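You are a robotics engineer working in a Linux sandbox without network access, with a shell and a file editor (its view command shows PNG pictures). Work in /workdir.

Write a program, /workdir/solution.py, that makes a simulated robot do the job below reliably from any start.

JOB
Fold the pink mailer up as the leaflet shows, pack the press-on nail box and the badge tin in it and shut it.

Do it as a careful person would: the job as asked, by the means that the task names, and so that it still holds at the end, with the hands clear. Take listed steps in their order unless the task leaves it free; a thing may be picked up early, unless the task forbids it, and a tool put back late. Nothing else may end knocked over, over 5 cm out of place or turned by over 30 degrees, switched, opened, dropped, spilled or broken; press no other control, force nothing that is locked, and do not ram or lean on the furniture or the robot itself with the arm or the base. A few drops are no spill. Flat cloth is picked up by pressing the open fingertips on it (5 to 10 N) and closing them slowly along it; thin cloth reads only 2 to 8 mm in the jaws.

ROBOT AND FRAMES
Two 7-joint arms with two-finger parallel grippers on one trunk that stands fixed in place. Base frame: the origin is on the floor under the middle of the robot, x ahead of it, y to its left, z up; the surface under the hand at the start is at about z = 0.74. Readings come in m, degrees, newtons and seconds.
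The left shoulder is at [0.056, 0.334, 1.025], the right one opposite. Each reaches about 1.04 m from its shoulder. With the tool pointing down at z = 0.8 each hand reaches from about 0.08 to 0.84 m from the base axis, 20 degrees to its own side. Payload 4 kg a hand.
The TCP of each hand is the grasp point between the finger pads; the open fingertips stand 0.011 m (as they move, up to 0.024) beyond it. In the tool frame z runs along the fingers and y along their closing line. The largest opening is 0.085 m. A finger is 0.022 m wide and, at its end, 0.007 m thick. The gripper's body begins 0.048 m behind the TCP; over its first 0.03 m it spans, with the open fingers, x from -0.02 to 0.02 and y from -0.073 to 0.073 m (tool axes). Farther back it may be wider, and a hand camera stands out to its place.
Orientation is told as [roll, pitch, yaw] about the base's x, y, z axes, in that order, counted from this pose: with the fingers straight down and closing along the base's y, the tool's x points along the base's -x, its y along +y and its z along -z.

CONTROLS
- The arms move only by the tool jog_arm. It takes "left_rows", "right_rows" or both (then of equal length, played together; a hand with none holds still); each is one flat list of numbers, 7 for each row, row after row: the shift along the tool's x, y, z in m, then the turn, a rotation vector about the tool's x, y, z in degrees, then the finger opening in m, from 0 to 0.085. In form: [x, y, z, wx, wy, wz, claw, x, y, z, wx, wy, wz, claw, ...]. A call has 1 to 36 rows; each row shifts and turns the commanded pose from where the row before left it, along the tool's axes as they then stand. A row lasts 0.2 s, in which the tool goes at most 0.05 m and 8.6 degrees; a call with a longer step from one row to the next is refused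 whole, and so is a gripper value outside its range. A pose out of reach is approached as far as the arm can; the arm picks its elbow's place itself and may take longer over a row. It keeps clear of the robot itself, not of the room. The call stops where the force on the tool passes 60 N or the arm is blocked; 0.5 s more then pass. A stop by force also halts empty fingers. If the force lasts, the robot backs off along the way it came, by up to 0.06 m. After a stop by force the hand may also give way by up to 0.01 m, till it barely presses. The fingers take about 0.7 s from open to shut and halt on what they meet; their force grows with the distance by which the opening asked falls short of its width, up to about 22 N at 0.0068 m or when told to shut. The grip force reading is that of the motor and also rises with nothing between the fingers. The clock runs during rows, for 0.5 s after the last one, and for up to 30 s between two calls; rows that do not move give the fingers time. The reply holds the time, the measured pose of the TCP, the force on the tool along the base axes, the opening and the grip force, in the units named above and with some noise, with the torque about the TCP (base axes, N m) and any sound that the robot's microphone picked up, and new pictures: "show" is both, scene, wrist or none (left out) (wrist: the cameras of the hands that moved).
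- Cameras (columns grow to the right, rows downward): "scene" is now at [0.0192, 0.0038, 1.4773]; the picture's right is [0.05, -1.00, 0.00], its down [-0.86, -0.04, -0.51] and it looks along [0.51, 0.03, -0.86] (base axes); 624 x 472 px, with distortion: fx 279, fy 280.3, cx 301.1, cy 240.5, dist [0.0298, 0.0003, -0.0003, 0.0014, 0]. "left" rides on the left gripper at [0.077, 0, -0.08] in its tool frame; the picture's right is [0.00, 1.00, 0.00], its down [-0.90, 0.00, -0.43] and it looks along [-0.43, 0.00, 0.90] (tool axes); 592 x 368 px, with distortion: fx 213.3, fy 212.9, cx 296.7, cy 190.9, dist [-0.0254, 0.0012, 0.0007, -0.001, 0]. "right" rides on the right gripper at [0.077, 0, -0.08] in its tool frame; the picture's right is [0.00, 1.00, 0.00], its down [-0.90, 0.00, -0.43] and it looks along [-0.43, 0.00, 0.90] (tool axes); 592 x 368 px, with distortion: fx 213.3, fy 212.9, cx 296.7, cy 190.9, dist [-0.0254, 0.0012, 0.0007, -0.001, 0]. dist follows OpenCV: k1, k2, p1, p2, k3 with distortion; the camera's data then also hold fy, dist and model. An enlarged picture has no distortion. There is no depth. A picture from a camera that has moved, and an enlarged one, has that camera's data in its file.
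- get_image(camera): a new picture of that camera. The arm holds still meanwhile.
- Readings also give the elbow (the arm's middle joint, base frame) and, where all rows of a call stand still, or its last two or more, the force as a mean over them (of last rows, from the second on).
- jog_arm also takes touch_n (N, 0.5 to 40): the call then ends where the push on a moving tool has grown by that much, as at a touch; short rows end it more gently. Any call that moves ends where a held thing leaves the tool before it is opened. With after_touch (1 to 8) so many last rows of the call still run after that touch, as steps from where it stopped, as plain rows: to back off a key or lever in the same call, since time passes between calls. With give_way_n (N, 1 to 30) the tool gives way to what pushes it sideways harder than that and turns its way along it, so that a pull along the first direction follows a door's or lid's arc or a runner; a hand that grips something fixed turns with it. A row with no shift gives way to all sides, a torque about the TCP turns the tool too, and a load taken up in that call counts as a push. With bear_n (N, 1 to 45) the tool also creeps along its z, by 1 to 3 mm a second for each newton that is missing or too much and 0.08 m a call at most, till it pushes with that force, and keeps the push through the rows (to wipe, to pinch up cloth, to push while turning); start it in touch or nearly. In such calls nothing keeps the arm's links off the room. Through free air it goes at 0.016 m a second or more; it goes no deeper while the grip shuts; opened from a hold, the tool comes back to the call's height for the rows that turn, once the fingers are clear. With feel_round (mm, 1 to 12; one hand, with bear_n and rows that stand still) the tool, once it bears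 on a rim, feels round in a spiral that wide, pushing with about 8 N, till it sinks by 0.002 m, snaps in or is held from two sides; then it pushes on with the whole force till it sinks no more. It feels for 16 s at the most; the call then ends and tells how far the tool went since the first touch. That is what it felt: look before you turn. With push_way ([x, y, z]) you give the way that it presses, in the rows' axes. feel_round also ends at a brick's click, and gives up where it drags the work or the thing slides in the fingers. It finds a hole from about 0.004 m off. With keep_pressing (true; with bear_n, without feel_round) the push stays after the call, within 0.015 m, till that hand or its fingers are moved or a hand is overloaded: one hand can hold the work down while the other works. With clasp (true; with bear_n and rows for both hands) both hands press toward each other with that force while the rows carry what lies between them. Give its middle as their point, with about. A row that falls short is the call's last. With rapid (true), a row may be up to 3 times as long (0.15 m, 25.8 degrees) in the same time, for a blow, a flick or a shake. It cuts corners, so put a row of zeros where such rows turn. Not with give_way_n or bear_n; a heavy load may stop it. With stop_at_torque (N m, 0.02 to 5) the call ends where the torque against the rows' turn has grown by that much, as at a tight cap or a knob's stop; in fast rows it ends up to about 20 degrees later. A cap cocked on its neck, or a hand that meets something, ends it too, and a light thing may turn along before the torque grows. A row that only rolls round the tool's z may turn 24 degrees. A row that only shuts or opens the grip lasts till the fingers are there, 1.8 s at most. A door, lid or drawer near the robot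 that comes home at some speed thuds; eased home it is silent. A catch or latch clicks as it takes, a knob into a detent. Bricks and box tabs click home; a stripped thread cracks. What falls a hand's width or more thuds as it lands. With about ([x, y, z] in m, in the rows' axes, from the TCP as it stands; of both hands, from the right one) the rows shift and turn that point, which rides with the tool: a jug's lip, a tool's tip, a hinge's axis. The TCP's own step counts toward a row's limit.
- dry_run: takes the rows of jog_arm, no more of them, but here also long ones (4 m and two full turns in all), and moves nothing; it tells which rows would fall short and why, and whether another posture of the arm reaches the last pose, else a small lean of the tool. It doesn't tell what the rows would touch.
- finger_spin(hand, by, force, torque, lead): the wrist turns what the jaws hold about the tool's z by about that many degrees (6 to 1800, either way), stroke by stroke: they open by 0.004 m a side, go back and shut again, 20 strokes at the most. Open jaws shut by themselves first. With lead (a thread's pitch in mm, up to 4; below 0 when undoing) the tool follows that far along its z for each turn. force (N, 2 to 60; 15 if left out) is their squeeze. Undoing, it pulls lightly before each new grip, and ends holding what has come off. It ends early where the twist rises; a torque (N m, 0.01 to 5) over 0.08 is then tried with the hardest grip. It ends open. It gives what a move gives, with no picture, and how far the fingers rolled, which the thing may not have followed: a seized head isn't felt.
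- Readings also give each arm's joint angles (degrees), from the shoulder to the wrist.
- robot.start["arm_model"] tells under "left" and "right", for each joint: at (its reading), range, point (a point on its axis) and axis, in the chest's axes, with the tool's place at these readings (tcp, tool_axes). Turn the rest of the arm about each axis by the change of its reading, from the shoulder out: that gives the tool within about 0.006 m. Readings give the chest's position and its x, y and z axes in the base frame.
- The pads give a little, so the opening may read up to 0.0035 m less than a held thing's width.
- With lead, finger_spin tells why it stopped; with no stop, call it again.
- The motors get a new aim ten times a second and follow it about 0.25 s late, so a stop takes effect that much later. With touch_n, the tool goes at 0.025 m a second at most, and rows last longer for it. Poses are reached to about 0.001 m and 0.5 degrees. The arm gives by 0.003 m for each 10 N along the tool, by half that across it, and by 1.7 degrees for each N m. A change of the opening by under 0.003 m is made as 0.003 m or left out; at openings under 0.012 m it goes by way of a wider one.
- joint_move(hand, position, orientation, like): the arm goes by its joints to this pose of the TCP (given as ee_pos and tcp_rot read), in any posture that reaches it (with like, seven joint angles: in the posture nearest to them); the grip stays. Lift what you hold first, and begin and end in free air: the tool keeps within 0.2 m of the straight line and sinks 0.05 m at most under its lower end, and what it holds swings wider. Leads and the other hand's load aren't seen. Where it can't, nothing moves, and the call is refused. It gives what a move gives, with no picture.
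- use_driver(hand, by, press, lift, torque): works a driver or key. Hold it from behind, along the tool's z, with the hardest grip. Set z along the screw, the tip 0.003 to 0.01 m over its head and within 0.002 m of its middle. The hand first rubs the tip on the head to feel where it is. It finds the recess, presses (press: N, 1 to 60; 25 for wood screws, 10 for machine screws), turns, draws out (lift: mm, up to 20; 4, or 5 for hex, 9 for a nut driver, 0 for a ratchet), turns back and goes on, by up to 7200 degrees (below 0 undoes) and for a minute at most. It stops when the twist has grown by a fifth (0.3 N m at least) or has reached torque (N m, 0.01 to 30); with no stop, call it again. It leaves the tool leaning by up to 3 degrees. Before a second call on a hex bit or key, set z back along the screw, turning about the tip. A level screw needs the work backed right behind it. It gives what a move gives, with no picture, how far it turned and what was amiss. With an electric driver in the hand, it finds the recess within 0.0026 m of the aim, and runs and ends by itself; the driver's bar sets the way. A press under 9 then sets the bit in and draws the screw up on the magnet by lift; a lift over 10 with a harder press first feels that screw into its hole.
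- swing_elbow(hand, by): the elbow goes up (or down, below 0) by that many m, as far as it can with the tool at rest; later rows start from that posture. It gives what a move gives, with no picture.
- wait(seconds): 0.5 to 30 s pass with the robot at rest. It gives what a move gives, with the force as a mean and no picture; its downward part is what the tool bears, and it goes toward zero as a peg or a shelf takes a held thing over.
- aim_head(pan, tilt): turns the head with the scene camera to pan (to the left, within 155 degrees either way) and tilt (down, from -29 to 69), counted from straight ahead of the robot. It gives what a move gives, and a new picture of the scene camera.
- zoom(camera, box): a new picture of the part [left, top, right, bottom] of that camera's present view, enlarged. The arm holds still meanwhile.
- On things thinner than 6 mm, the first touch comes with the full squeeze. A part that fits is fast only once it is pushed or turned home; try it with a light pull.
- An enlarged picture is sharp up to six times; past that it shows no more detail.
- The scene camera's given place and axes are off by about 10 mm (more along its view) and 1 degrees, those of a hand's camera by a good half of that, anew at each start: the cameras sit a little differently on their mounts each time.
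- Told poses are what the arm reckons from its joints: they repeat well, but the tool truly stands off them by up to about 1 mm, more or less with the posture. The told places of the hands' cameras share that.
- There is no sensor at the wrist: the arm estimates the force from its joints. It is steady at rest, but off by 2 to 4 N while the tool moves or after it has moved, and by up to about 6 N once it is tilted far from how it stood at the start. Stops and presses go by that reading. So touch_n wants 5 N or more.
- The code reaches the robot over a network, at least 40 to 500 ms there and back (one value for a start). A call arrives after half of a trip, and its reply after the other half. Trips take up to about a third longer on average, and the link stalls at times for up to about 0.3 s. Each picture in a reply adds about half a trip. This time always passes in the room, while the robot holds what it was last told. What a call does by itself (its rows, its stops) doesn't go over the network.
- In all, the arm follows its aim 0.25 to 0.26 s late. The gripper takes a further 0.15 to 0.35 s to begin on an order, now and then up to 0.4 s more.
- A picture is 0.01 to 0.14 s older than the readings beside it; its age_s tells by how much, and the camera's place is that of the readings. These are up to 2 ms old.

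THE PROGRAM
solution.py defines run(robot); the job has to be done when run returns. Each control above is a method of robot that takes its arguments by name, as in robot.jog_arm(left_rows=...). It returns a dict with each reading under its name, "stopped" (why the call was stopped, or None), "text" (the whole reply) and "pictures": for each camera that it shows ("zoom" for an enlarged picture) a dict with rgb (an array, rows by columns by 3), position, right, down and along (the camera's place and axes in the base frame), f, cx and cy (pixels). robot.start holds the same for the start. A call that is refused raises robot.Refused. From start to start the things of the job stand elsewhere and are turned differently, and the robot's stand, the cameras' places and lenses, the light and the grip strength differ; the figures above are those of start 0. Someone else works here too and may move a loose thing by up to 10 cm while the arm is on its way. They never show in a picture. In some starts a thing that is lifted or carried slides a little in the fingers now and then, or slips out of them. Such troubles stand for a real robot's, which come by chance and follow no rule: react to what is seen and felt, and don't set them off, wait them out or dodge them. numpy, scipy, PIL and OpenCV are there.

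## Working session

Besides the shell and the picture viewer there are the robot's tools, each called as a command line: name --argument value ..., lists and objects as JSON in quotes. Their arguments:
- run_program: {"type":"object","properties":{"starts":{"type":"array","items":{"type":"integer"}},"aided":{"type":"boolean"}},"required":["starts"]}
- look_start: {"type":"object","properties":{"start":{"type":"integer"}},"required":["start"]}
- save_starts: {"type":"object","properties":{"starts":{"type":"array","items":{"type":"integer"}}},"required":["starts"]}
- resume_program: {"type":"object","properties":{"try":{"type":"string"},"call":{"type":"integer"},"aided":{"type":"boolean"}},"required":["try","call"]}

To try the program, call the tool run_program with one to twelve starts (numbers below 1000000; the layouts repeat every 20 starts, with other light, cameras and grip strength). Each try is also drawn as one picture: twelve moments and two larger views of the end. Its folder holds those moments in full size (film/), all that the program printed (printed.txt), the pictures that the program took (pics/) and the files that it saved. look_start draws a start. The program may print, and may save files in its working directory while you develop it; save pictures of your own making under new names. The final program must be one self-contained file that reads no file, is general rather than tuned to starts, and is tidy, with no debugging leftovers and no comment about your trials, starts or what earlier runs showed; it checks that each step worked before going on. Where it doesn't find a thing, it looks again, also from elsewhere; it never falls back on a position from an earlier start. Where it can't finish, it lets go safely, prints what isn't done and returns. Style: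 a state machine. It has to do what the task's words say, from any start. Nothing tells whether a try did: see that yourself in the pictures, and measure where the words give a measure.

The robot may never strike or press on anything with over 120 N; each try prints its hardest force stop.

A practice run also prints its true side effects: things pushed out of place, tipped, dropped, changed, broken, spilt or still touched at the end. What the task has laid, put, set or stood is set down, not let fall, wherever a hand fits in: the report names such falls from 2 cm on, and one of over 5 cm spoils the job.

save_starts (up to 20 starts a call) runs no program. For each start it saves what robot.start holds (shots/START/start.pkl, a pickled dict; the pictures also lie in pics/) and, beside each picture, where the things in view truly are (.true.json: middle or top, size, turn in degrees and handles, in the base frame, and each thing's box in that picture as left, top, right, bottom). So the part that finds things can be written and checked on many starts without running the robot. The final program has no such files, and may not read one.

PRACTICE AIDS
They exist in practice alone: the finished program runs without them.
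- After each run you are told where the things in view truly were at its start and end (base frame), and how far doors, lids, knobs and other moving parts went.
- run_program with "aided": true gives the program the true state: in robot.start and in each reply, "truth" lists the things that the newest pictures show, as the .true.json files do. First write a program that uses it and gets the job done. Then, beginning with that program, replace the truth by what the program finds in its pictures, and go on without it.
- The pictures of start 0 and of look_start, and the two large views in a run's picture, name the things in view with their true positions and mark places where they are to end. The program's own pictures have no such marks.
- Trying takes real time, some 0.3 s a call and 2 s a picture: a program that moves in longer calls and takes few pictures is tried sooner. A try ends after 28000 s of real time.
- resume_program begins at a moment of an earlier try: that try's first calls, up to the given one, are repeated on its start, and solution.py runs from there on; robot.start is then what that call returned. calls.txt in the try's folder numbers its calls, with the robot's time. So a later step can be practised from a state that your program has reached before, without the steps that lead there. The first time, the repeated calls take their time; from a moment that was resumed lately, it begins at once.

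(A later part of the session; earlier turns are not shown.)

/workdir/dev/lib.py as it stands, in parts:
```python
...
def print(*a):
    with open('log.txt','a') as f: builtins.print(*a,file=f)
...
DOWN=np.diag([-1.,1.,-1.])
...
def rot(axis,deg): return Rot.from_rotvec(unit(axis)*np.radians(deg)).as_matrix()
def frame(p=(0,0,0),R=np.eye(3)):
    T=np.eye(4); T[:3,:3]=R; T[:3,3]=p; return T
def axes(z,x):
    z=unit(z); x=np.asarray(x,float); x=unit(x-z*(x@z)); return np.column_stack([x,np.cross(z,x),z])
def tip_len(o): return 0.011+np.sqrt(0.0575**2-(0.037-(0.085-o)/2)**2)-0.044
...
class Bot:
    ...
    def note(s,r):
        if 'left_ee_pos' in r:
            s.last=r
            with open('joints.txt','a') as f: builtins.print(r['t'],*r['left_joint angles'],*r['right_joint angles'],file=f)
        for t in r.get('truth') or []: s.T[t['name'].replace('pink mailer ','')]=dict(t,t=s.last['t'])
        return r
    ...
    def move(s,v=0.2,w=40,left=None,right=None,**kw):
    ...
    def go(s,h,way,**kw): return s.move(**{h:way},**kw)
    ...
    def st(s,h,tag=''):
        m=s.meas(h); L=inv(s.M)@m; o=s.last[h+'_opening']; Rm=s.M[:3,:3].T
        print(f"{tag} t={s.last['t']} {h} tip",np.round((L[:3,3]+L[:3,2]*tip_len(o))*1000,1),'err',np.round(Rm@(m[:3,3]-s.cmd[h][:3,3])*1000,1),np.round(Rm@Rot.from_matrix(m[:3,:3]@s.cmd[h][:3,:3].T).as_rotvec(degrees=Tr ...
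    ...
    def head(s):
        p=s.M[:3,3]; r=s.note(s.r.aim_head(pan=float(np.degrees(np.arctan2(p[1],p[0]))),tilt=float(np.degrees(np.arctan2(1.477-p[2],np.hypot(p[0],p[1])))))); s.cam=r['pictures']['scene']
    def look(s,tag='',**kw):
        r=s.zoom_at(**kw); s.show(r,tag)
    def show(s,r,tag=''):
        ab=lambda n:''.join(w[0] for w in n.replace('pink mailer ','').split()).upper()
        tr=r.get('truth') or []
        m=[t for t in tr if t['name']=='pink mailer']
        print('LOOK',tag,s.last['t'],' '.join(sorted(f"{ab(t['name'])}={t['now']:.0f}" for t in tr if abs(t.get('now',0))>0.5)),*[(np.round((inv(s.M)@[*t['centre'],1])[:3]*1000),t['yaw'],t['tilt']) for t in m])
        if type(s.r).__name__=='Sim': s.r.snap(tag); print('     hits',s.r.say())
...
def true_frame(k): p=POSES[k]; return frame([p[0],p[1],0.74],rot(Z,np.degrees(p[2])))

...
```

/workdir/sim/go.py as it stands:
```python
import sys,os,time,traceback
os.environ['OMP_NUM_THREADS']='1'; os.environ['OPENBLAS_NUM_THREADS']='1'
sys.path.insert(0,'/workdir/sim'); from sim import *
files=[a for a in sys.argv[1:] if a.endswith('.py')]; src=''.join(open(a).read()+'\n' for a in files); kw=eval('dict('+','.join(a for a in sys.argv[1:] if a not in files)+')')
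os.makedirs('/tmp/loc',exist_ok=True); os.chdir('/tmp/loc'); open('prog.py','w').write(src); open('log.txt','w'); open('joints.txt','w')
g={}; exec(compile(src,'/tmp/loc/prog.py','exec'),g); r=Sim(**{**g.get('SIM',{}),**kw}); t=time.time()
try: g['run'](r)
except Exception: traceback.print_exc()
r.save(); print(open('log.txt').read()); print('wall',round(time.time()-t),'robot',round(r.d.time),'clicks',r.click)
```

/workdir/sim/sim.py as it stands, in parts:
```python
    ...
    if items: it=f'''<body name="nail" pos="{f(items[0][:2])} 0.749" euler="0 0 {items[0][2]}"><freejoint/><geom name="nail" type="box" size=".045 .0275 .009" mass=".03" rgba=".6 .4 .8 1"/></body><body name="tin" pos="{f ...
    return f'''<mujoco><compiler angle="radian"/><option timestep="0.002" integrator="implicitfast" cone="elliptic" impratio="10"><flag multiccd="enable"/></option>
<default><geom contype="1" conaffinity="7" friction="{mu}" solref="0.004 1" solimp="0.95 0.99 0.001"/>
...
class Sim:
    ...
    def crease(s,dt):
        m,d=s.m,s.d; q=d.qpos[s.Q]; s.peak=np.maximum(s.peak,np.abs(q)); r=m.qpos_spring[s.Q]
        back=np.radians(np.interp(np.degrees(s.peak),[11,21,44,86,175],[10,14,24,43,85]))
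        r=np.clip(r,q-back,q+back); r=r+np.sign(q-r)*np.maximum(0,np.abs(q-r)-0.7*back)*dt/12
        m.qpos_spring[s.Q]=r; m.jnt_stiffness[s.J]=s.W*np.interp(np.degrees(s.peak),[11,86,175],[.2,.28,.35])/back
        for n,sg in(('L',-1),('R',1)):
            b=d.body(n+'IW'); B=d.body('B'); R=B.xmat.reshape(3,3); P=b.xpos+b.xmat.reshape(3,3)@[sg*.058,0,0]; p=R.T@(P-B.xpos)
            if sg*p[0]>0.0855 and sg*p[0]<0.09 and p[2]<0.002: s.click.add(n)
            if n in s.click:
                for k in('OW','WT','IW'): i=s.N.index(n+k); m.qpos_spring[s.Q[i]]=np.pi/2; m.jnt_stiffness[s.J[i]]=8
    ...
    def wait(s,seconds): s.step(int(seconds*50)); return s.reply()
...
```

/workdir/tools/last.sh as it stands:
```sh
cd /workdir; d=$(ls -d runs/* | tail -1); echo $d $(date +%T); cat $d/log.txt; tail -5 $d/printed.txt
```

```bash
. /workdir/tools/last.sh | cut -c1-140
```

```text
runs/017_start8 00:20:46
 t=24.5 right tip [-20.3  16.    8. ] err [-0.3  0.1 16.8] [-0.1 -0.1 -0.1] F [ 9.5 -4.6 35.2] o 0.0856
 t=24.5 left tip [ -30.4 -113.5  -18.5] err [-0.4  0.1  0. ] [-0.1 -0.2  0.2] F [-0.5 -2.7  2.7] o 0.0
 t=27.4 left tip [-30.5 -66.5  43.1] err [-0.5 -2.9 -0.6] [-0.   0.  -0.1] F [-1.4 -4.8 -0.3] o 0.0
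LOOK 90 27.4 FW=86 (array([-0., -0.,  1.]), -88.0, 0)
LOOK rel 30.0 FW=44 (array([-0., -0.,  1.]), -88.0, 0)
 t=33.5 left tip [-29.8 -42.   39.8] err [ 0.2 -1.2  1.4] [0.3 0.2 0. ] F [-0.7 -4.7  3.8] o 0.0
LOOK 120 33.5 FW=117 (array([-0., -0.,  1.]), -88.0, 0)
LOOK rel 36.4 FW=61 (array([-0.,  1.,  1.]), -88.0, 0)
 t=39.2 left tip [-29.5 -41.5  39.7] err [ 0.5 -0.6  1.3] [ 0.  -0.1  0. ] F [-0.  -3.2  4. ] o 0.0
LOOK 120 held 0 39.2 FW=118 (array([-0.,  1.,  1.]), -88.0, 0)
LOOK rel 41.9 FW=65 (array([-0.,  1.,  1.]), -88.0, 0)
 t=44.7 left tip [-30.2 -41.9  39.5] err [-0.3 -1.   1.1] [-0.  -0.1 -0.3] F [-0.4 -5.4  3.9] o 0.0
 t=55.6 left tip [-30.4 -41.5  39.4] err [-0.4 -0.6  1. ] [-0.  -0.1 -0.2] F [-0.7 -5.   4.2] o 0.0
LOOK 120 held 10 55.6 FW=117 (array([-1.,  1.,  1.]), -88.0, 0)
LOOK rel 58.3 FW=69 (array([-1.,  1.,  1.]), -88.0, 0)
 t=61.1 left tip [-29.6 -41.5  39.6] err [ 0.4 -0.6  1.2] [-0.1 -0.1 -0.2] F [-0.6 -5.5  1.9] o 0.0
 t=81.9 left tip [-30.  -41.1  39.6] err [-0.  -0.2  1.2] [-0.  -0.1 -0.1] F [-1.  -4.9  2.1] o 0.0
LOOK 120 held 20 81.9 FW=118 (array([-1.,  1.,  1.]), -88.0, 0)
LOOK rel 84.6 FW=69 (array([-1.,  1.,  1.]), -88.0, 0)
 t=88.0 left tip [-29.5 -27.4  29.4] err [ 0.4 -1.5  3.7] [ 0.4 -0.2  0. ] F [-1.  -6.9  8. ] o 0.0
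LOOK 145 88.0 FW=139 LFE=-8 RFE=-8 (array([-1.,  1.,  1.]), -88.0, 0)
LOOK rel 90.8 FW=76 LFE=-1 RFE=-1 (array([-1.,  1.,  1.]), -88.0, 0)
 t=94.2 left tip [-29.6 -23.   23.3] err [ 0.3 -4.2 11.4] [ 0.7 -0.2 -0.1] F [ -3.5 -10.8  27.1] o 0.0
LOOK 165 94.2 FW=150 LFE=-37 RFE=-37 (array([-1.,  2.,  1.]), -88.0, 0)
LOOK rel 96.8 FW=84 LFE=-28 RFE=-28 (array([-1.,  2.,  1.]), -88.0, 0)
 t=99.6 left tip [-29.9 -21.1  19.5] err [ 0.1 -2.3  7.6] [ 0.6 -0.1  0. ] F [-3.5 -6.7 16.4] o 0.0
LOOK 165 held 0 99.6 FW=157 LFE=-63 RFE=-63 (array([-1.,  2.,  1.]), -88.0, 0)
LOOK rel 102.2 FW=88 LFE=-32 RFE=-32 (array([-1.,  2.,  1.]), -88.0, 0)
 t=105.1 left tip [-29.9 -20.2  17.6] err [ 0.  -1.3  5.8] [ 0.5 -0.1  0. ] F [-3.7 -5.  14.5] o 0.0
 t=116.0 left tip [-30.  -19.2  15.8] err [-0.  -0.3  4. ] [0.5 0.  0.1] F [-3.4 -3.4 11.4] o 0.0
LOOK 165 held 10 116.0 FW=158 LFE=-69 RFE=-69 (array([-1.,  2.,  1.]), -88.0, 0)
LOOK rel 118.6 FW=95 LFE=-39 RFE=-39 (array([-1.,  2.,  1.]), -88.0, 0)
 t=121.4 left tip [-29.3 -19.9  16.4] err [ 0.6 -1.1  4.6] [ 0.5 -0.2 -0.1] F [-1.6 -4.1 11.4] o 0.0
 t=142.3 left tip [-29.4 -19.5  15.9] err [ 0.6 -0.7  4.1] [ 0.5 -0.2 -0.1] F [-1.9 -3.4 11.4] o 0.0
LOOK 165 held 20 142.3 FW=158 LFE=-69 RFE=-69 (array([-1.,  2.,  1.]), -88.0, 0)
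LOOK rel 144.9 FW=95 LFE=-39 RFE=-39 (array([-1.,  2.,  1.]), -88.0, 0)
LOOK rel+20 166.3 FW=95 LFE=-39 RFE=-39 (array([-2.,  2.,  1.]), -88.0, 0)
```

```bash
cd /workdir; python - <<'E'
s=open('sim/sim.py').read()
a=s.index("        back=np.radians(np.interp"); b=s.index("        for n,sg in(('L',-1),('R',1)):\n            b=d.body")
s=s[:a]+"""        r=r+np.sign(q-r)*np.maximum(0,np.abs(q-r)-np.maximum(0.17,0.105+0.61*np.abs(r)))*dt/1.2
        m.qpos_spring[s.Q]=r; m.jnt_stiffness[s.J]=s.W*1.1/(1+np.abs(r)/0.35)
"""+s[b:]
open('sim/sim.py','w').write(s)
E
cat > dev/st.py <<'E'
MM=1e-3
HAND={-1:'left',1:'right'}
def V(*a): return np.array(a,float)
def tool(lu=0,lv=0,cam=-Y): return axes(-V(np.tan(np.radians(lu)),np.tan(np.radians(lv)),1),cam)
def at(p,R,o=0.):
    """fingertip centre at p (mm), opening o (mm)"""
    return frame(np.asarray(p,float)*MM-R[:,2]*tip_len(o*MM),R),o*MM
def reach(R,n,o=0.): return 11*abs(R[:,0]@n)+(7+o/2)*abs(R[:,1]@n)
def touch(p,n,R,o=0.): return at(p-n*reach(R,n,o),R,o)
def shift(w,d): return frame(np.asarray(d,float)*MM)@w[0],w[1]
def hold(b,s,p,R,o=0.,depth=17,via=()):
    w=touch(V(*p),-Z,R,o)
    b.go(HAND[s],[*via,shift(w,[0,0,70]),shift(w,[0,0,6])]); b.go(HAND[s],[shift(w,[0,0,-depth])],v=0.04); b.st(HAND[s],'hold')
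    return shift(w,[0,0,70])
class Flap:
    def __init__(s,hinge,e,r,cam,o=46):
        s.c=V(*hinge,1.4); s.e=e; s.t=np.cross(Z,e); s.r=r; s.R0=axes(-Z,cam); s.o=o
    def pose(s,p,along=0,up=0,yaw=0,roll=0,lean=0):
        Q=rot(Z,yaw)@rot(s.t,lean)@rot(s.e,roll)
        return at(p+s.t*along-Q@(-11*s.e+s.t*along+Z*up),Q@s.R0,s.o)
    def point(s,a,r): return s.c+rot(s.t,-a)@(s.e*r-1.4*Z)
    def prise(s,pre,h):
        D=s.o/2+7; roll=np.degrees(np.arcsin(h/2/D)); E=s.point(0,s.r-pre)
        return [s.pose(E,D,yaw=3),s.pose(E+Z*(h+.5),D,yaw=3,roll=roll),s.pose(E+Z*(h+.5),-D,h,yaw=-3,roll=roll),s.pose(E+Z*(h+1.5),-D,h,yaw=-3),s.pose(E+Z*(h+2),0,h)]
    def push(s,a,d,lean,pre=0):
        if a+lean<90: return s.pose(s.point(a,s.r-pre),0,d,lean=lean)
        return s.pose(s.point(a,s.r-d),lean=lean)
def lift(b,s,F,pre,h,via=(),pic=None):
    H=HAND[s]; w=F.prise(pre,h); out=shift(w[0],F.e*(pre+4))
    b.go(H,[*via,shift(out,[0,0,70]),shift(out,[0,0,6])]); b.go(H,[out,w[0]],v=0.02); b.st(H,'pre')
    b.go(H,w[1:2],v=0.02,w=15); b.st(H,'A'); pic('A')
    b.go(H,w[2:],v=0.02,w=15); b.st(H,'B'); pic('B')
PARK={s:at(V(s*260,-20,200),tool(s*20)) for s in(-1,1)}
def front(b):
    pic=lambda t:b.look(t,p=(0,-0.02,0.02),half=0.2)
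    up=hold(b,1,(35,25,2.8),tool(60,0,-X),depth=19)
    F=Flap((0,-51.5),-Y,57.8,-Y); lift(b,-1,F,5,4,pic=pic)
    b.go('left',[F.push(*q) for q in[(10,4,8,4.5),(16,4,20,4),(25,4,25,3),(35,5,25,2)]],v=0.04,w=20); b.st('left'); pic('35')
    way=[F.push(a,np.interp(a,[35,65],[5,12]),np.interp(a,[65,110],[25,10])) for a in range(45,146,10)]
    b.go('left',way,v=0.06); b.note(b.r.wait(seconds=5)); b.st('left'); pic('145')
    b.go('left',way[:2:-1]+[shift(way[3],[0,-10,0]),shift(way[3],[0,-10,50])]); pic('rel')
    b.move(left=[PARK[-1]],right=[shift(up,[0,10,0])])
def back(b):
    pic=lambda t:b.look(t,p=(0,0.1,0.05),half=0.25)
    up=hold(b,1,(146,0,2.8),tool(55,0,-X),80)
    F=Flap((20,51.5),Y,209.8,-Y); lift(b,-1,F,3,12,pic=pic)
    b.go('left',[F.push(a,12,0,3+a/15) for a in range(10,51,5)],v=0.08); b.st('left'); pic('50')
    b.go('left',[F.push(a,20,0,5) for a in range(60,86,5)],v=0.08); b.st('left'); pic('85')
    way=[F.push(a,np.interp(a,[90,100,130],[40,80,130]),0) for a in range(90,146,5)]
    b.go('left',way,v=0.08); b.note(b.r.wait(seconds=5)); b.st('left'); pic('145')
    b.go('left',way[::-1]+[shift(way[0],[0,30,10]),shift(way[0],[0,30,60])]); pic('rel')
    b.move(left=[shift(way[0],[-220,30,60]),PARK[-1]],right=[up]); pic('free')
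def begin(robot,k):
    b=Bot(robot); b.M=true_frame(k)
    if type(robot).__name__=='Sim': b.M=robot.start['M']@frame([0,0,-0.0014])
    b.move(left=[PARK[-1]],right=[at(V(260,0,200),tool(30,0,Y-X))]); b.head()
    return b
E
cat > dev/e10.py <<'E'
SIM=dict(k=10,edge=0.33)
def run(robot):
    b=begin(robot,10); front(b); back(b)
E
python sim/go.py dev/lib.py dev/st.py dev/e10.py | cut -c1-170
```

```text
hold t=8.3 right tip [35.1 25.  12.1] err [ 0.3  0.  18.4] [-0.  1. -0.] F [ 0.8  0.  40.5] o 0.0002
pre t=12.3 left tip [   0.6 -121.3   -0.2] err [-0.  -4.4  0. ] [-0.3 -0.  -0.5] F [-0.1 -9.6  0.1] o 0.0443
A t=13.2 left tip [   0.8 -121.2    1.8] err [ 0.1 -4.2 -0.4] [-0.3  0.  -0.5] F [ 0.1 -9.2 -0.9] o 0.0443
LOOK A 13.2 FW=4 (array([-0.,  0.,  1.]), -99.2, 0)
     hits B/r_apad:11 B/r_bpad:12 FW/l_bpad:7
B t=15.1 left tip [  -0.2 -119.8    1.3] err [-0.2 -4.4 -0.5] [-0.3  0.  -0. ] F [-0.3 -9.6 -1. ] o 0.0444
LOOK B 15.1 FW=5 (array([-0.,  0.,  1.]), -99.2, 0)
     hits B/r_apad:11 B/r_bpad:12 FW/l_bpad:5 FW/l_apad:7
 t=17.6 left tip [  -0.2 -109.2   22.3] err [-0.2 -3.4 -0.5] [-0.2  0.  -0.1] F [-0.3 -7.3 -1.1] o 0.0444
LOOK 35 17.6 FW=31 (array([-0.,  1.,  1.]), -99.3, 0)
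     hits B/r_apad:11 B/r_bpad:12 FW/l_apad:2 FW/l_bpad:3
 t=25.3 left tip [ -0.1 -30.1  31.8] err [-0.1 -4.5  5.1] [-0.  -0.1 -0.2] F [-0.3 -9.8 11.1] o 0.0449
LOOK 145 25.3 FW=135 LFE=-1 RFE=-44 (array([-0.,  1.,  1.]), -99.8, 0)
     hits B/r_apad:19 B/r_bpad:12 FW/l_apad:9 FW/l_bpad:10 RFE/r_bcoupler:9 FW/r_bcoupler:12 B/LFE:4 LFE/LOW:3
LOOK rel 28.0 FW=80 RFE=-23 (array([-0.,  1.,  1.]), -99.8, 0)
     hits B/LFE:4 B/r_apad:15 B/r_bpad:13 FW/l_apad:4 FW/l_bpad:8 FW/r_bcoupler:12 LFE/LOW:3 RFE/r_bcoupler:4
hold t=32.7 right tip [145.5   0.   11. ] err [-0.6  0.  16. ] [-0.   0.3  0. ] F [-1.2  0.  35.3] o 0.0803
   !! None ['IK left fails row 10 [ 27.  74. -21.  18.  20.  89. 152.]']
   !! None ['IK left fails row 0 [ 33.  79.  21.  18. -21.  85. 160.]']
pre t=37.1 left tip [ 18.5 273.3  -0.2] err [-0.8  2.4  0. ] [ 0.2  0.1 -0.3] F [-1.8  5.   0.1] o 0.0447
   !! None ['IK left fails row 0 [ 33.  85.  39.   3. -36.  94. 156.]']
A t=38.4 left tip [ 18.2 272.2   6.2] err [-0.5  1.3 -0. ] [ 0.1  0.  -0.2] F [-1.2  2.8 -0.1] o 0.0446
LOOK A 38.4 BW=2 FW=80 L=2 RFE=-23 RWT=1 TF=1 (array([ 0., -1.,  1.]), -99.2, 0)
     hits B/r_apad:9 B/r_bpad:11 RWT/r_apad:10 RWT/r_bpad:10 TF/l_apad:7 l_bpad/table:1
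   !! None ['IK left fails row 0 [ 36.  85.  24.   3. -13.  97. 156.]']
B t=40.3 left tip [ 19.5 270.7   1.7] err [-0.5  1.4 -0. ] [0.1 0.  0. ] F [-1.1  3.1 -0.1] o 0.0443
LOOK B 40.3 FW=80 RFE=-23 RWT=1 (array([ 0., -2.,  1.]), -99.1, 0)
     hits TF/l_apad:2 RWT/r_apad:10 RWT/r_bpad:10 TF/l_bpad:3
 t=44.4 left tip [ 20.  194.4 144.1] err [0. 0. 0.] [0. 0. 0.] F [0. 0. 0.] o 0.0444
LOOK 50 44.4 FW=80 L=4 RFE=-23 RWT=1 (array([ 1., -4.,  1.]), -98.3, 0)
     hits TF/l_apad:2 TF/l_bpad:7 RWT/r_apad:11 RWT/r_bpad:10
 t=47.3 left tip [ 20.   81.7 185.1] err [0. 0. 0.] [ 0.  0. -0.] F [0. 0. 0.] o 0.0444
LOOK 85 47.3 FW=80 L=4 RFE=-23 RWT=1 (array([ 1., -4.,  1.]), -98.3, 0)
     hits ROW/r_bpad:1 RWT/r_apad:10 RWT/r_bpad:10
 t=55.8 left tip [20.  -2.1 48.1] err [0. 0. 0.] [ 0.  0. -0.] F [0. 0. 0.] o 0.0444
LOOK 145 55.8 FW=80 L=4 RFE=-23 RWT=2 (array([ 1., -4.,  1.]), -98.3, 0)
     hits ROW/r_bpad:1 RWT/r_apad:10 RWT/r_bpad:10
LOOK rel 59.3 FW=80 L=4 RFE=-23 RWT=2 (array([ 1., -4.,  1.]), -98.3, 0)
     hits ROW/r_bpad:1 RWT/r_apad:10 RWT/r_bpad:10
LOOK free 61.8 FW=80 L=4 RFE=-23 (array([ 1., -4.,  1.]), -98.3, 0)
     hits ROW/r_bpad:1 RWT/r_apad:8 RWT/r_bpad:8

wall 7 robot 62 clicks set()
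```

```bash
cd /workdir; sed -i 's/impratio="10"/impratio="60"/' sim/sim.py; python - <<'E'
s=open('dev/st.py').read()
s=s.replace("up=hold(b,1,(35,25,2.8),tool(60,0,-X),depth=19)","up=hold(b,1,(0,20,2.8),tool(0,33,Y),80,depth=19)")
s=s.replace("up=hold(b,1,(146,0,2.8),tool(55,0,-X),80)","up=hold(b,1,(118,-12,2.8),tool(60,0,-X))")
s=s.replace("F=Flap((20,51.5),Y,209.8,-Y); lift(b,-1,F,3,12,pic=pic)","F=Flap((15,51.5),Y,209.8,-Y); lift(b,-1,F,4,12,pic=pic)")
s=s.replace("F.push(a,12,0,3+a/15)","F.push(a,12,0,7)")
open('dev/st.py','w').write(s)
E
cat > dev/e10.py <<'E'
SIM=dict(k=8)
def run(robot):
    b=begin(robot,8); front(b); back(b)
E
python sim/go.py dev/lib.py dev/st.py dev/e10.py edge=0.3| cut -c1-170 | grep -v "^ t="; python - <<'E'
import json
for k in range(20):
    T={}
    for c in('scene','left','right'):
        for t in json.load(open(f'/workdir/shots/{k}/pics/000_{c}.true.json'))['things']: T[t['name']]=t
    g=lambda n:(T[n]['centre'][:2],T[n]['yaw']) if n in T else None
    print(k,g('pink mailer'),g('press-on nail box'),g('badge tin') and g('badge tin')[0])
E
```

```text
hold t=8.1 right tip [ 0.  19.5  8. ] err [ 0.  -0.5 18.2] [0.1 0.  0. ] F [ 0.  -1.1 40. ] o 0.08
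pre t=12.1 left tip [   0.6 -121.4   -0.2] err [-0.  -4.4  0.1] [-0.3 -0.  -0.5] F [-0.1 -9.7  0.2] o 0.0443
A t=13.0 left tip [   0.7 -121.3    1.8] err [ 0.  -4.3 -0.4] [-0.3  0.  -0.5] F [ 0.1 -9.5 -0.9] o 0.0443
LOOK A 13.0 FW=4 (array([0., 0., 1.]), -79.4, 0)
     hits B/r_apad:14 B/r_bpad:14 FW/l_bpad:5 l_apad/table:0
B t=14.9 left tip [  -0.1 -120.     1.3] err [-0.1 -4.6 -0.5] [-0.3 -0.   0. ] F [ -0.1 -10.1  -1.1] o 0.0443
LOOK B 14.9 FW=5 (array([0., 0., 1.]), -79.5, 0)
     hits B/r_apad:13 B/r_bpad:13 FW/l_bpad:5 FW/l_apad:8
LOOK 35 17.6 FW=32 (array([0., 0., 1.]), -79.5, 0)
     hits B/r_apad:13 B/r_bpad:13 FW/l_apad:3 FW/l_bpad:3
   !! None ['ARMS near 0.128']
LOOK 145 25.3 FW=140 LFE=-3 RFE=-3 (array([0., 0., 1.]), -79.5, 0)
     hits B/r_apad:13 B/r_bpad:13 FW/l_apad:4 FW/l_bpad:4 B/LFE:15 B/RFE:15 LFE/LOW:7 RFE/ROW:7
   !! None ['ARMS near 0.123']
LOOK rel 28.0 FW=83 (array([0., 0., 1.]), -79.5, 0)
     hits B/LFE:15 B/RFE:15 B/r_apad:13 B/r_bpad:13 FW/l_apad:3 FW/l_bpad:3 LFE/LOW:7 RFE/ROW:7
hold t=35.3 right tip [118.1 -12.   11.9] err [ 0.3 -0.  16.3] [0.  0.9 0. ] F [ 0.7 -0.  35.8] o 0.0002
pre t=39.9 left tip [ 14.  273.2  -0.2] err [-0.4  3.2  0.1] [ 0.2  0.  -0.4] F [-0.9  7.1  0.1] o 0.0445
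A t=41.2 left tip [ 12.6 272.4   6.5] err [-1.2  2.3  0.2] [ 0.5 -0.2 -0.4] F [-2.6  5.1  0.5] o 0.0446
LOOK A 41.2 BW=2 FW=83 L=2 RWT=1 TF=1 (array([-0., -1.,  2.]), -79.1, 0)
     hits B/r_apad:11 B/r_bpad:11 ROW/r_apad:10 ROW/r_bpad:10 leaflet/l_box:6 TF/l_apad:8
B t=43.1 left tip [ 14.8 271.2   1.8] err [-0.2  2.9  0. ] [0.1 0.  0.2] F [-0.4  6.3  0.1] o 0.0444
LOOK B 43.1 BW=2 FW=83 L=2 RWT=1 TF=1 (array([-0., -1.,  2.]), -79.1, 0)
     hits leaflet/l_box:3 TF/l_apad:6 ROW/r_apad:10 ROW/r_bpad:10 TF/l_bpad:6
LOOK 50 47.2 BW=25 FW=83 L=32 RWT=1 TF=4 (array([-0., -1.,  2.]), -78.9, 0)
     hits TF/l_apad:4 TF/l_bpad:9 ROW/r_apad:10 ROW/r_bpad:10
LOOK 85 50.1 BW=50 FW=83 L=47 RWT=1 TF=3 (array([-0., -1.,  1.]), -78.9, 0)
     hits TF/l_bpad:2 ROW/r_apad:10 ROW/r_bpad:10
LOOK 145 58.6 BW=58 FW=78 L=122 RWT=1 TF=-11 (array([-0., -1.,  1.]), -78.9, 0)
     hits TF/l_bpad:4 ROW/r_apad:10 ROW/r_bpad:10 L/l_apad:4 L/l_bpad:4 BW/LLW:1 BW/RLW:1 FW/TF:2
LOOK rel 62.1 BW=32 FW=83 L=73 RWT=1 TF=-2 (array([-0., -1.,  2.]), -78.9, 0)
     hits FW/TF:2 BW/LLW:1 BW/RLW:1 L/l_apad:4 L/l_bpad:3 ROW/r_apad:10 ROW/r_bpad:10 TF/l_bpad:1
LOOK free 64.6 BW=32 FW=83 L=73 TF=-2 (array([-0., -1.,  1.]), -78.9, 0)
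     hits ROW/r_apad:8 ROW/r_bpad:8

wall 7 robot 65 clicks set()
0 ([0.474, 0.161], -84.0) ([0.604, 0.382], 23.0) [0.543, -0.21]
1 ([0.39, -0.058], -79.0) ([0.489, 0.329], -100.0) [0.468, -0.342]
2 ([0.445, -0.069], -101.0) ([0.49, 0.276], 7.0) [0.501, -0.319]
3 ([0.544, 0.036], 106.0) ([0.493, 0.433], -27.0) [0.504, -0.224]
4 ([0.399, 0.094], -70.0) ([0.492, 0.37], 130.0) [0.458, -0.2]
5 ([0.51, 0.091], -51.0) ([0.605, 0.385], -176.0) [0.529, -0.21]
6 ([0.483, -0.013], -99.0) ([0.534, 0.325], -60.0) [0.558, -0.309]
7 ([0.473, 0.16], -94.0) ([0.531, 0.457], -81.0) [0.572, -0.171]
8 ([0.43, 0.044], -79.0) ([0.503, 0.353], 23.0) [0.524, -0.273]
9 ([0.48, 0.105], 35.0) ([0.455, 0.484], 141.0) [0.478, -0.195]
10 ([0.43, 0.021], -99.0) ([0.508, 0.314], -87.0) [0.512, -0.272]
11 ([0.535, -0.09], -128.0) ([0.615, 0.33], 71.0) [0.622, -0.37]
12 ([0.61, 0.084], 106.0) ([0.558, 0.399], 49.0) [0.585, -0.276]
13 ([0.451, -0.106], -86.0) ([0.494, 0.18], 107.0) [0.533, -0.423]
14 ([0.415, -0.12], -78.0) ([0.555, 0.221], 160.0) [0.519, -0.399]
15 ([0.475, 0.032], -80.0) ([0.577, 0.316], -125.0) [0.549, -0.309]
16 ([0.655, 0.044], 108.0) ([0.613, 0.365], 149.0) [0.612, -0.295]
17 ([0.493, -0.027], -59.0) ([0.524, 0.252], 90.0) [0.56, -0.359]
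18 ([0.386, 0.053], -51.0) ([0.502, 0.409], -97.0) [0.484, -0.238]
19 ([0.489, -0.08], -81.0) ([0.525, 0.231], 25.0) [0.537, -0.366]
```

```bash
cd /workdir; python - <<'E'
s=open('dev/st.py').read()
a=s.index("def back(b):"); b=s.index("def begin")
s=s[:a]+'''def lidpose(a,r,lean,d,roll=None,up=0):
    """finger under the lid's left side: lid angle a, radius r"""
    G=rot(X,a); R=rot(Y,up)@rot(X,a if roll is None else roll)@tool(-min(lean,80),0,X); R=rot(R[:,1],min(lean,80)-lean if R[1,1]+R[2,1]>0 else lean-min(lean,80))@R
    p=V(0,51.5,1.4)+G@V(-77.5,r,-1.4)
    if lean<90: return at(p+R[:,2]*d-R[:,0]*11,R)
    return touch(p+X*d,G@Z,R)
def back(b):
    pic=lambda t:b.look(t,p=(0,0.1,0.05),half=0.25)
    up=hold(b,1,(10,-8,2.8),tool(0,-15,-Y),80,via=[at(V(60,0,110),tool(0,0,-X))])
    F=Flap((0,226),-X,77.5,X,o=12); lift(b,-1,F,3,6,pic=pic)
    b.go('left',[lidpose(*q) for q in[(4,175,10,6),(8,175,35,6),(12,175,55,8),(16,175,65,20),(30,175,80,27)]],v=0.05); b.st('left'); pic('30')
    b.go('left',[lidpose(*q) for q in[(45,175,89,27)]],v=0.05); b.st('left'); pic('45')
    way=[lidpose(*q) for q in[(50,170,98,27),(60,130,98,27),(70,110,98,27),(80,100,98,27),(90,100,98,27),(102,100,98,27)]]
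    b.go('left',way,v=0.06); b.note(b.r.wait(seconds=3)); b.st('left'); pic('100')
    b.go('left',way[:0:-1]+[lidpose(48,130,95,27)]); pic('rel')
    up=hold(b,1,(118,-12,2.8),tool(60,0,-X),via=[up,at(V(120,-12,100),tool(30,0,-X))])
    way=way[1:-1]+[lidpose(a,np.interp(a,[90,130],[100,80]),98,27,90,(a-90)/2) for a in (100,110,120,130,140,145)]
    b.go('left',way,v=0.06); b.note(b.r.wait(seconds=5)); b.st('left'); pic('145')
    b.go('left',way[::-1]+[shift(way[0],[-110,0,0])]); pic('rel')
    b.move(left=[PARK[-1]],right=[shift(up,[40,0,0])]); pic('free')
'''+s[b:]
open('dev/st.py','w').write(s)
E
python sim/go.py dev/lib.py dev/st.py dev/e10.py edge=0.27| cut -c1-190 | grep -v "^ t=" | tail -n +16
```

```text
     hits B/LFE:15 B/RFE:15 B/r_apad:13 B/r_bpad:13 FW/l_apad:3 FW/l_bpad:3 LFE/LOW:7 RFE/ROW:7
hold t=36.9 right tip [10.  -7.8  4.7] err [ 0.   0.3 16.1] [-0.4  0.  -0. ] F [ 0.   0.7 35.3] o 0.08
pre t=41.5 left tip [-88.8 225.4   0. ] err [-2.5 -0.   0. ] [-0.   0.2 -0.1] F [-5.5 -0.   0.1] o 0.0095
A t=43.0 left tip [-88.6 224.9   3.4] err [-2.3 -0.2 -0.1] [-0.   0.2 -0.1] F [-5.2 -0.4 -0.3] o 0.0096
LOOK A 43.0 BW=1 FW=83 L=1 (array([0., 0., 1.]), -79.5, 0)
     hits B/r_apad:13 B/r_bpad:13 TF/l_apad:6
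B t=45.5 left tip [-88.  226.4   2. ] err [-2.4  0.4 -0. ] [-0.   0.2 -0. ] F [-5.3  0.9 -0.1] o 0.0096
LOOK B 45.5 BW=1 FW=83 L=1 TF=1 (array([0., 0., 1.]), -79.5, 0)
     hits B/r_apad:12 B/r_bpad:12 TF/l_apad:5 TF/l_bpad:4 L/l_aback:1
LOOK 30 49.2 BW=20 FW=83 L=14 LLW=-25 TF=2 (array([0., 0., 1.]), -79.8, 0)
     hits B/r_apad:12 B/r_bpad:12 TF/l_apad:5 TF/l_bpad:3 LLW/l_acoupler:7
LOOK 45 50.7 BW=32 FW=83 L=20 LLW=-35 TF=2 (array([0., 0., 1.]), -79.8, 0)
     hits B/r_apad:12 B/r_bpad:12 TF/l_apad:4 LLW/l_acoupler:9
LOOK 100 57.2 BW=1 FW=83 L=128 LLW=-46 TF=-5 (array([1., 0., 1.]), -79.8, 0)
     hits B/r_apad:13 B/r_bpad:13 TF/l_apad:14 LLW/l_acoupler:43 TF/l_aback:3 BW/RLW:6 BW/LLW:1 TF/r_box:6
LOOK rel 59.9 FW=83 L=73 LLW=-46 TF=4 (array([1., 0., 1.]), -79.9, 0)
     hits B/r_apad:12 B/r_bpad:13 BW/LLW:1 BW/RLW:6 TF/l_apad:9 TF/r_box:5 LLW/l_acoupler:39 TF/l_aback:4
hold t=65.9 right tip [117.9 -12.6  11.8] err [ 0.1 -0.5 16.1] [-0.2  0.9  0. ] F [ 0.3 -1.2 35.5] o 0.0002
LOOK 145 75.6 BW=32 FW=83 L=139 LLW=-63 RBE=-2 RWT=2 TF=1 (array([-23., -25.,   2.]), -94.4, 0)
     hits B/r_apad:10 B/r_bpad:10 TF/l_aback:4 TF/l_apad:4 LLW/l_acoupler:38 L/l_aback:5 LLW/l_afollower:10 L/l_apad:2 LLW/l_aknuckle:7 LLW/l_aback:8 ROW/r_bpad:15 ROW/r_apad:9 BW/RLW:53 BW/
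LOOK rel 79.3 BW=16 FW=83 L=83 LLW=-35 RBE=-1 RWT=2 (array([-23., -25.,   2.]), -94.6, 0)
     hits BW/LLW:5 BW/RLW:53 L/l_aback:8 TF/l_aback:6 LLW/l_acoupler:7 RBE/r_apad:1 ROW/r_apad:9 ROW/r_bpad:17 LLW/l_afollower:5 LLW/l_aknuckle:10 LLW/l_aback:3 L/l_apad:2
LOOK free 81.8 BW=16 FW=83 L=83 LLW=-35 (array([-23., -25.,   1.]), -94.6, 0)
     hits RBE/r_apad:1 ROW/r_apad:7 ROW/r_bpad:8

wall 9 robot 82 clicks set()
```

```bash
cd /workdir; python - <<'E'
s=open('dev/st.py').read()
a=s.index("def lidpose"); b=s.index("def begin")
s=s[:a]+'''def lidpose(a,r,lean,d,roll=None,up=0):
    """finger under the lid's left side: lid angle a, radius r"""
    G=rot(X,a); R=rot(Y,up)@rot(X,a if roll is None else roll)@rot(Y,-lean)@axes(-Z,X)
    p=V(0,51.5,1.4)+G@V(-131.2,r,-1.4)
    if lean<90: return at(p+R[:,2]*d-R[:,0]*11,R)
    return touch(p+X*d,G@Z,R)
def back(b):
    pic=lambda t:b.look(t,p=(0,0.1,0.05),half=0.25)
    up=hold(b,1,(10,-8,2.8),tool(0,-15,-Y),80,via=[at(V(60,0,110),tool(0,0,-X))])
    F=Flap((0,170),-X,131.2,X,o=13); lift(b,-1,F,3,6,pic=pic)
    b.go('left',[lidpose(*q) for q in[(5,118,10,6),(11,118,35,6),(15,118,55,8),(18,118,66,25),(25,115,70,62)]],v=0.05); b.st('left'); pic('25')
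    b.go('left',[lidpose(*q) for q in[(42,112,89,64)]],v=0.05); b.st('left'); pic('42')
    way=[lidpose(*q) for q in[(50,110,96,66),(60,100,98,66),(70,90,98,66),(80,85,98,66),(90,85,98,66),(102,85,98,66)]]
    b.go('left',way,v=0.06); b.note(b.r.wait(seconds=3)); b.st('left'); pic('100')
    b.go('left',way[::-1]); pic('rel')
    up=hold(b,1,(118,-12,2.8),tool(60,0,-X),via=[up,at(V(120,-12,100),tool(30,0,-X))])
    way=way[:-1]+[lidpose(a,80,98,66,90,(a-90)/2) for a in (100,110,120,130,140,145)]
    b.go('left',way,v=0.06); b.note(b.r.wait(seconds=5)); b.st('left'); pic('145')
    b.go('left',way[:1:-1]+[shift(way[2],[-110,0,0])]); pic('rel')
    b.move(left=[PARK[-1]],right=[shift(up,[40,0,0])]); pic('free')
'''+s[b:]
open('dev/st.py','w').write(s)
E
python sim/go.py dev/lib.py dev/st.py dev/e10.py edge=0.27| cut -c1-190 | grep -v "^ t=" | tail -n +24; cat dev/lib.py dev/st.py dev/e10.py > solution.py
```

```text
     hits B/r_apad:12 B/r_bpad:12 LLW/l_apad:5 LLW/l_bpad:6
LOOK 25 48.8 BW=7 FW=83 L=12 LLW=21 (array([ 4., -1.,  1.]), -81.9, 0)
     hits B/r_apad:14 B/r_bpad:13 LLW/l_apad:5 LLW/l_bpad:7 LLW/l_aknuckle:16
LOOK 42 50.3 BW=30 FW=83 L=25 LLW=7 (array([ 6., -2.,  1.]), -83.3, 0)
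     hits B/r_apad:13 B/r_bpad:11 LLW/l_aknuckle:17 LLW/l_bpad:5 LLW/l_apad:9 LLW/l_bknuckle:3
   !! None ['IK left fails row 11 [-63. 126. -92. 106.  47.  49. 175.]']
LOOK 100 56.2 BW=58 FW=83 L=68 LLW=85 TF=-7 (array([ 7., -4.,  1.]), -82.8, 0)
     hits B/r_apad:16 B/r_bpad:12 LLW/l_aknuckle:27 LLW/l_apad:35 l_wrist/nail:1 LLW/l_aback:37 TF/r_box:10 LLW/l_bpad:2
   !! None ['IK left fails row 0 [-63. 126. -92. 106.  47.  49. 175.]']
LOOK rel 58.9 BW=27 FW=83 L=28 LLW=87 TF=-5 (array([ 8., -4.,  1.]), -83.2, 0)
     hits B/r_apad:14 B/r_bpad:11 TF/r_box:2 LLW/l_apad:14 LLW/l_bpad:4 l_wrist/nail:1
hold t=64.9 right tip [118.1 -12.   12. ] err [ 0.3  0.  16.3] [ 0.   0.9 -0. ] F [ 0.7  0.  35.9] o 0.0002
LOOK 145 74.4 BW=31 FW=83 L=40 LLW=50 RWT=1 TF=-5 (array([11.,  0.,  2.]), -87.6, 0)
     hits B/r_apad:11 B/r_bpad:10 LLW/l_apad:9 l_wrist/nail:1 ROW/r_apad:10 ROW/r_bpad:10 LLW/l_bpad:5 RFE/ROW:2
LOOK rel 77.7 BW=31 FW=83 L=41 LLW=50 RWT=1 TF=-5 (array([11.,  0.,  2.]), -87.6, 0)
     hits ROW/r_apad:10 ROW/r_bpad:10 LLW/l_bpad:0 l_acoupler/nail:1
LOOK free 80.2 BW=31 FW=83 L=40 LLW=50 TF=-5 (array([11.,  0.,  1.]), -87.6, 0)
     hits ROW/r_apad:8 ROW/r_bpad:8

wall 9 robot 80 clicks set()
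```

```bash
cd /workdir; python - <<'E'
s=open('dev/st.py').read()
a=s.index("def lidpose"); b=s.index("def begin")
s=s[:a]+'''def back(b):
    pic=lambda t:b.look(t,p=(0,0.1,0.05),half=0.25)
    up=hold(b,1,(118,-12,2.8),tool(60,0,-X))
    F=Flap((15,51.5),Y,209.8,-Y); lift(b,-1,F,4,12,pic=pic)
    for A in(20,35,50,65,80):
        b.go('left',[F.push(a,12+a/8,0,6) for a in range(A-10,A+1,5)],v=0.08); b.note(b.r.wait(seconds=3)); b.st('left'); pic(str(A))
    way=[F.push(a,np.interp(a,[85,100,130],[40,90,130]),0) for a in range(85,146,5)]
    for i in(0,4,8):
        b.go('left',way[i:i+5],v=0.08); b.note(b.r.wait(seconds=4)); b.st('left'); pic(str(105+i*5))
    b.go('left',way[::-1]+[shift(way[0],[0,30,10]),shift(way[0],[0,30,60])]); pic('rel')
    b.move(left=[shift(way[0],[-220,30,60]),PARK[-1]],right=[up]); pic('free')
'''+s[b:]
open('dev/st.py','w').write(s)
E
sed -i "s/={t\['now'\]:.0f}/={t['now']:.1f}/" dev/lib.py
cat > dev/e11.py <<'E'
SIM=dict(pose=(0.3473,0.0028,np.radians(-88.172)))
def run(robot):
    b=Bot(robot)
    if type(robot).__name__=='Sim':
        b.move(left=[(frame([0.4,0.3,0.95],DOWN),0.)],right=[frame([0.45,-0.1,0.9],rot(Z,-90)@DOWN)])
    b.M=frame([0.3473,0.0028,0.74],rot(Z,-88.172)); b.head(); front(b); back(b)
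E
python sim/go.py dev/lib.py dev/st.py dev/e11.py | cut -c1-110 | grep -E "LOOK|!!"; cat dev/lib.py dev/st.py dev/e11.py > solution.py
```

```text
LOOK A 13.0 FW=3.8 (array([0., 0., 1.]), -88.2, 0)
LOOK B 14.9 FW=5.0 (array([0., 0., 1.]), -88.2, 0)
LOOK 35 17.6 FW=31.8 (array([0., 0., 1.]), -88.2, 0)
LOOK 145 25.3 FW=140.3 LFE=-3.1 RFE=-3.1 (array([0., 0., 1.]), -88.2, 0)
LOOK rel 28.0 FW=83.3 (array([0., 0., 1.]), -88.2, 0)
LOOK A 41.2 BW=1.7 FW=83.3 L=2.0 RWT=1.3 TF=0.7 (array([-0., -0.,  2.]), -88.0, 0)
LOOK B 43.5 BW=1.9 FW=83.3 L=2.3 RWT=1.3 TF=0.8 (array([-0., -1.,  2.]), -87.9, 0)
LOOK 20 48.2 BW=3.7 FW=83.3 L=20.2 RWT=1.3 TF=3.7 (array([-0., -1.,  1.]), -87.7, 0)
LOOK 35 52.9 BW=9.2 FW=83.3 L=32.6 RWT=1.3 TF=3.4 (array([-0., -1.,  2.]), -87.6, 0)
LOOK 50 57.6 BW=17.6 FW=83.3 L=40.6 RWT=1.3 TF=3.5 (array([-0., -1.,  2.]), -87.6, 0)
LOOK 65 62.3 BW=28.7 FW=83.3 L=46.1 RWT=1.3 TF=3.5 (array([-0., -1.,  1.]), -87.6, 0)
LOOK 80 67.0 BW=40.7 FW=83.3 L=51.3 RWT=1.3 TF=3.0 (array([-0., -1.,  1.]), -87.6, 0)
LOOK 105 73.3 BW=41.9 FW=83.3 L=93.0 RWT=1.3 (array([-0., -1.,  1.]), -87.5, 0)
LOOK 125 78.8 BW=38.1 FW=83.3 L=121.1 RWT=1.3 (array([-0., -1.,  1.]), -87.5, 0)
LOOK 145 84.3 BW=50.0 FW=79.2 L=127.6 RWT=1.3 TF=-8.7 (array([-0., -1.,  1.]), -87.5, 0)
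LOOK rel 88.0 BW=26.5 FW=83.3 L=76.2 RWT=1.3 (array([-0., -1.,  2.]), -87.5, 0)
LOOK free 90.5 BW=26.5 FW=83.3 L=76.2 (array([-0., -1.,  1.]), -87.5, 0)
```

resume_program --try "015_start8" --call 7 --aided true

```text
start 8: the program ran to its end; ended at 132 s after 53 calls; force stops 0; side effects: none; picture: runs/018_start8/film.png
truly, at the start (base frame, m): pink mailer middle [0.43, 0.044, 0.741], turned -79.0 degrees; press-on nail box middle [0.503, 0.353, 0.749], turned 23.0 degrees; pink mailer inside top [0.434, 0.045, 0.743], turned -79.0 degrees; badge tin middle [0.524, -0.273, 0.749], turned -112.0 degrees; pink mailer left back ear middle [0.488, 0.169, 0.741], turned to 0.0 degrees (shut 90.0, open 0.0); pink mailer left inner wall middle [0.396, 0.227, 0.741], turned to -0.0 degrees (shut 90.0, open 0.0); pink mailer left wall top middle [0.402, 0.196, 0.741], turned to -0.0 degrees (shut 90.0, open 0.0); pink mailer left lid wing middle [0.569, 0.175, 0.741], turned to 0.0 degrees (shut 90.0, open 0.0); pink mailer left outer wall middle [0.408, 0.164, 0.741], turned to -0.0 degrees (shut 90.0, open 0.0); pink mailer back wall middle [0.51, 0.059, 0.741], turned to -0.0 degrees (shut 90.0, open 0.0); pink mailer left front ear middle [0.332, 0.14, 0.741], turned to -0.0 degrees (shut 90.0, open 0.0); pink mailer right inner wall middle [0.465, -0.139, 0.741], turned to -0.0 degrees (shut 90.0, open 0.0); pink mailer right wall top middle [0.459, -0.108, 0.741], turned to -0.0 degrees (shut 90.0, open 0.0); pink mailer lid middle [0.587, 0.073, 0.741], turned to -0.0 degrees (shut 90.0, open 0.0); pink mailer right outer wall middle [0.453, -0.077, 0.741], turned to -0.0 degrees (shut 90.0, open 0.0); pink mailer right front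 ear middle [0.373, -0.081, 0.741], turned to -0.0 degrees (shut 90.0, open 0.0)
truly, at the end (base frame, m): pink mailer middle [0.348, 0.004, 0.746], turned -87.0 degrees; press-on nail box middle [0.503, 0.353, 0.749], turned 23.0 degrees; pink mailer inside top [0.352, 0.004, 0.747], turned -87.0 degrees; badge tin middle [0.524, -0.273, 0.749], turned -112.0 degrees; pink mailer right front ear middle [0.299, -0.111, 0.778], turned to -0.9 degrees (shut 90.0, open 0.0); pink mailer right wall top middle [0.355, -0.151, 0.746], turned to 0.5 degrees (shut 90.0, open 0.0); pink mailer right outer wall middle [0.354, -0.118, 0.746], turned to -0.0 degrees (shut 90.0, open 0.0); pink mailer right inner wall middle [0.357, -0.182, 0.746], turned to 0.0 degrees (shut 90.0, open 0.0); pink mailer right back ear middle [0.432, -0.105, 0.742], turned to 0.2 degrees (shut 90.0, open 0.0); pink mailer front wall middle [0.294, 0.001, 0.779], turned to 80.9 degrees (shut 90.0, open 0.0); pink mailer right lid wing middle [0.507, -0.092, 0.763], turned to 0.0 degrees (shut 90.0, open 0.0); pink mailer back wall middle [0.428, 0.008, 0.742], turned to 4.9 degrees (shut 90.0, open 0.0); pink mailer lid middle [0.502, 0.011, 0.763], turned to 25.7 degrees (shut 90.0, open 0.0); pink mailer left inner wall middle [0.339, 0.19, 0.746], turned to -0.0 degrees (shut 90.0, open 0.0); pink mailer left front ear middle [0.289, 0.114, 0.778], turned to -0.9 degrees (shut 90.0, open 0.0); pink mailer left wall top middle [0.34, 0.159, 0.746], turned to -0.0 degrees (shut 90.0, open 0.0)
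truly, parts that move: pink mailer left back ear turns from 90 (shut) to 0 (open) degrees: 0 at the start, 0 to 0.1 on the way, 0.1 at the end; pink mailer left inner wall turns from 90 (shut) to 0 (open) degrees: -0 at the start, -0 to -0 on the way, -0 at the end; pink mailer left wall top turns from 90 (shut) to 0 (open) degrees: -0 at the start, -0 to -0 on the way, -0 at the end; pink mailer left lid wing turns from 90 (shut) to 0 (open) degrees: 0 at the start, 0 to 0 on the way, 0 at the end; pink mailer left outer wall turns from 90 (shut) to 0 (open) degrees: -0 at the start, -0 to 0.1 on the way, -0 at the end; pink mailer back wall turns from 90 (shut) to 0 (open) degrees: -0 at the start, -0 to 20.9 on the way, 4.9 at the end; pink mailer left front ear turns from 90 (shut) to 0 (open) degrees: -0 at the start, -7.2 to 0.1 on the way, -0.9 at the end; pink mailer right inner wall turns from 90 (shut) to 0 (open) degrees: -0 at the start, -0 to -0 on the way, 0 at the end
```

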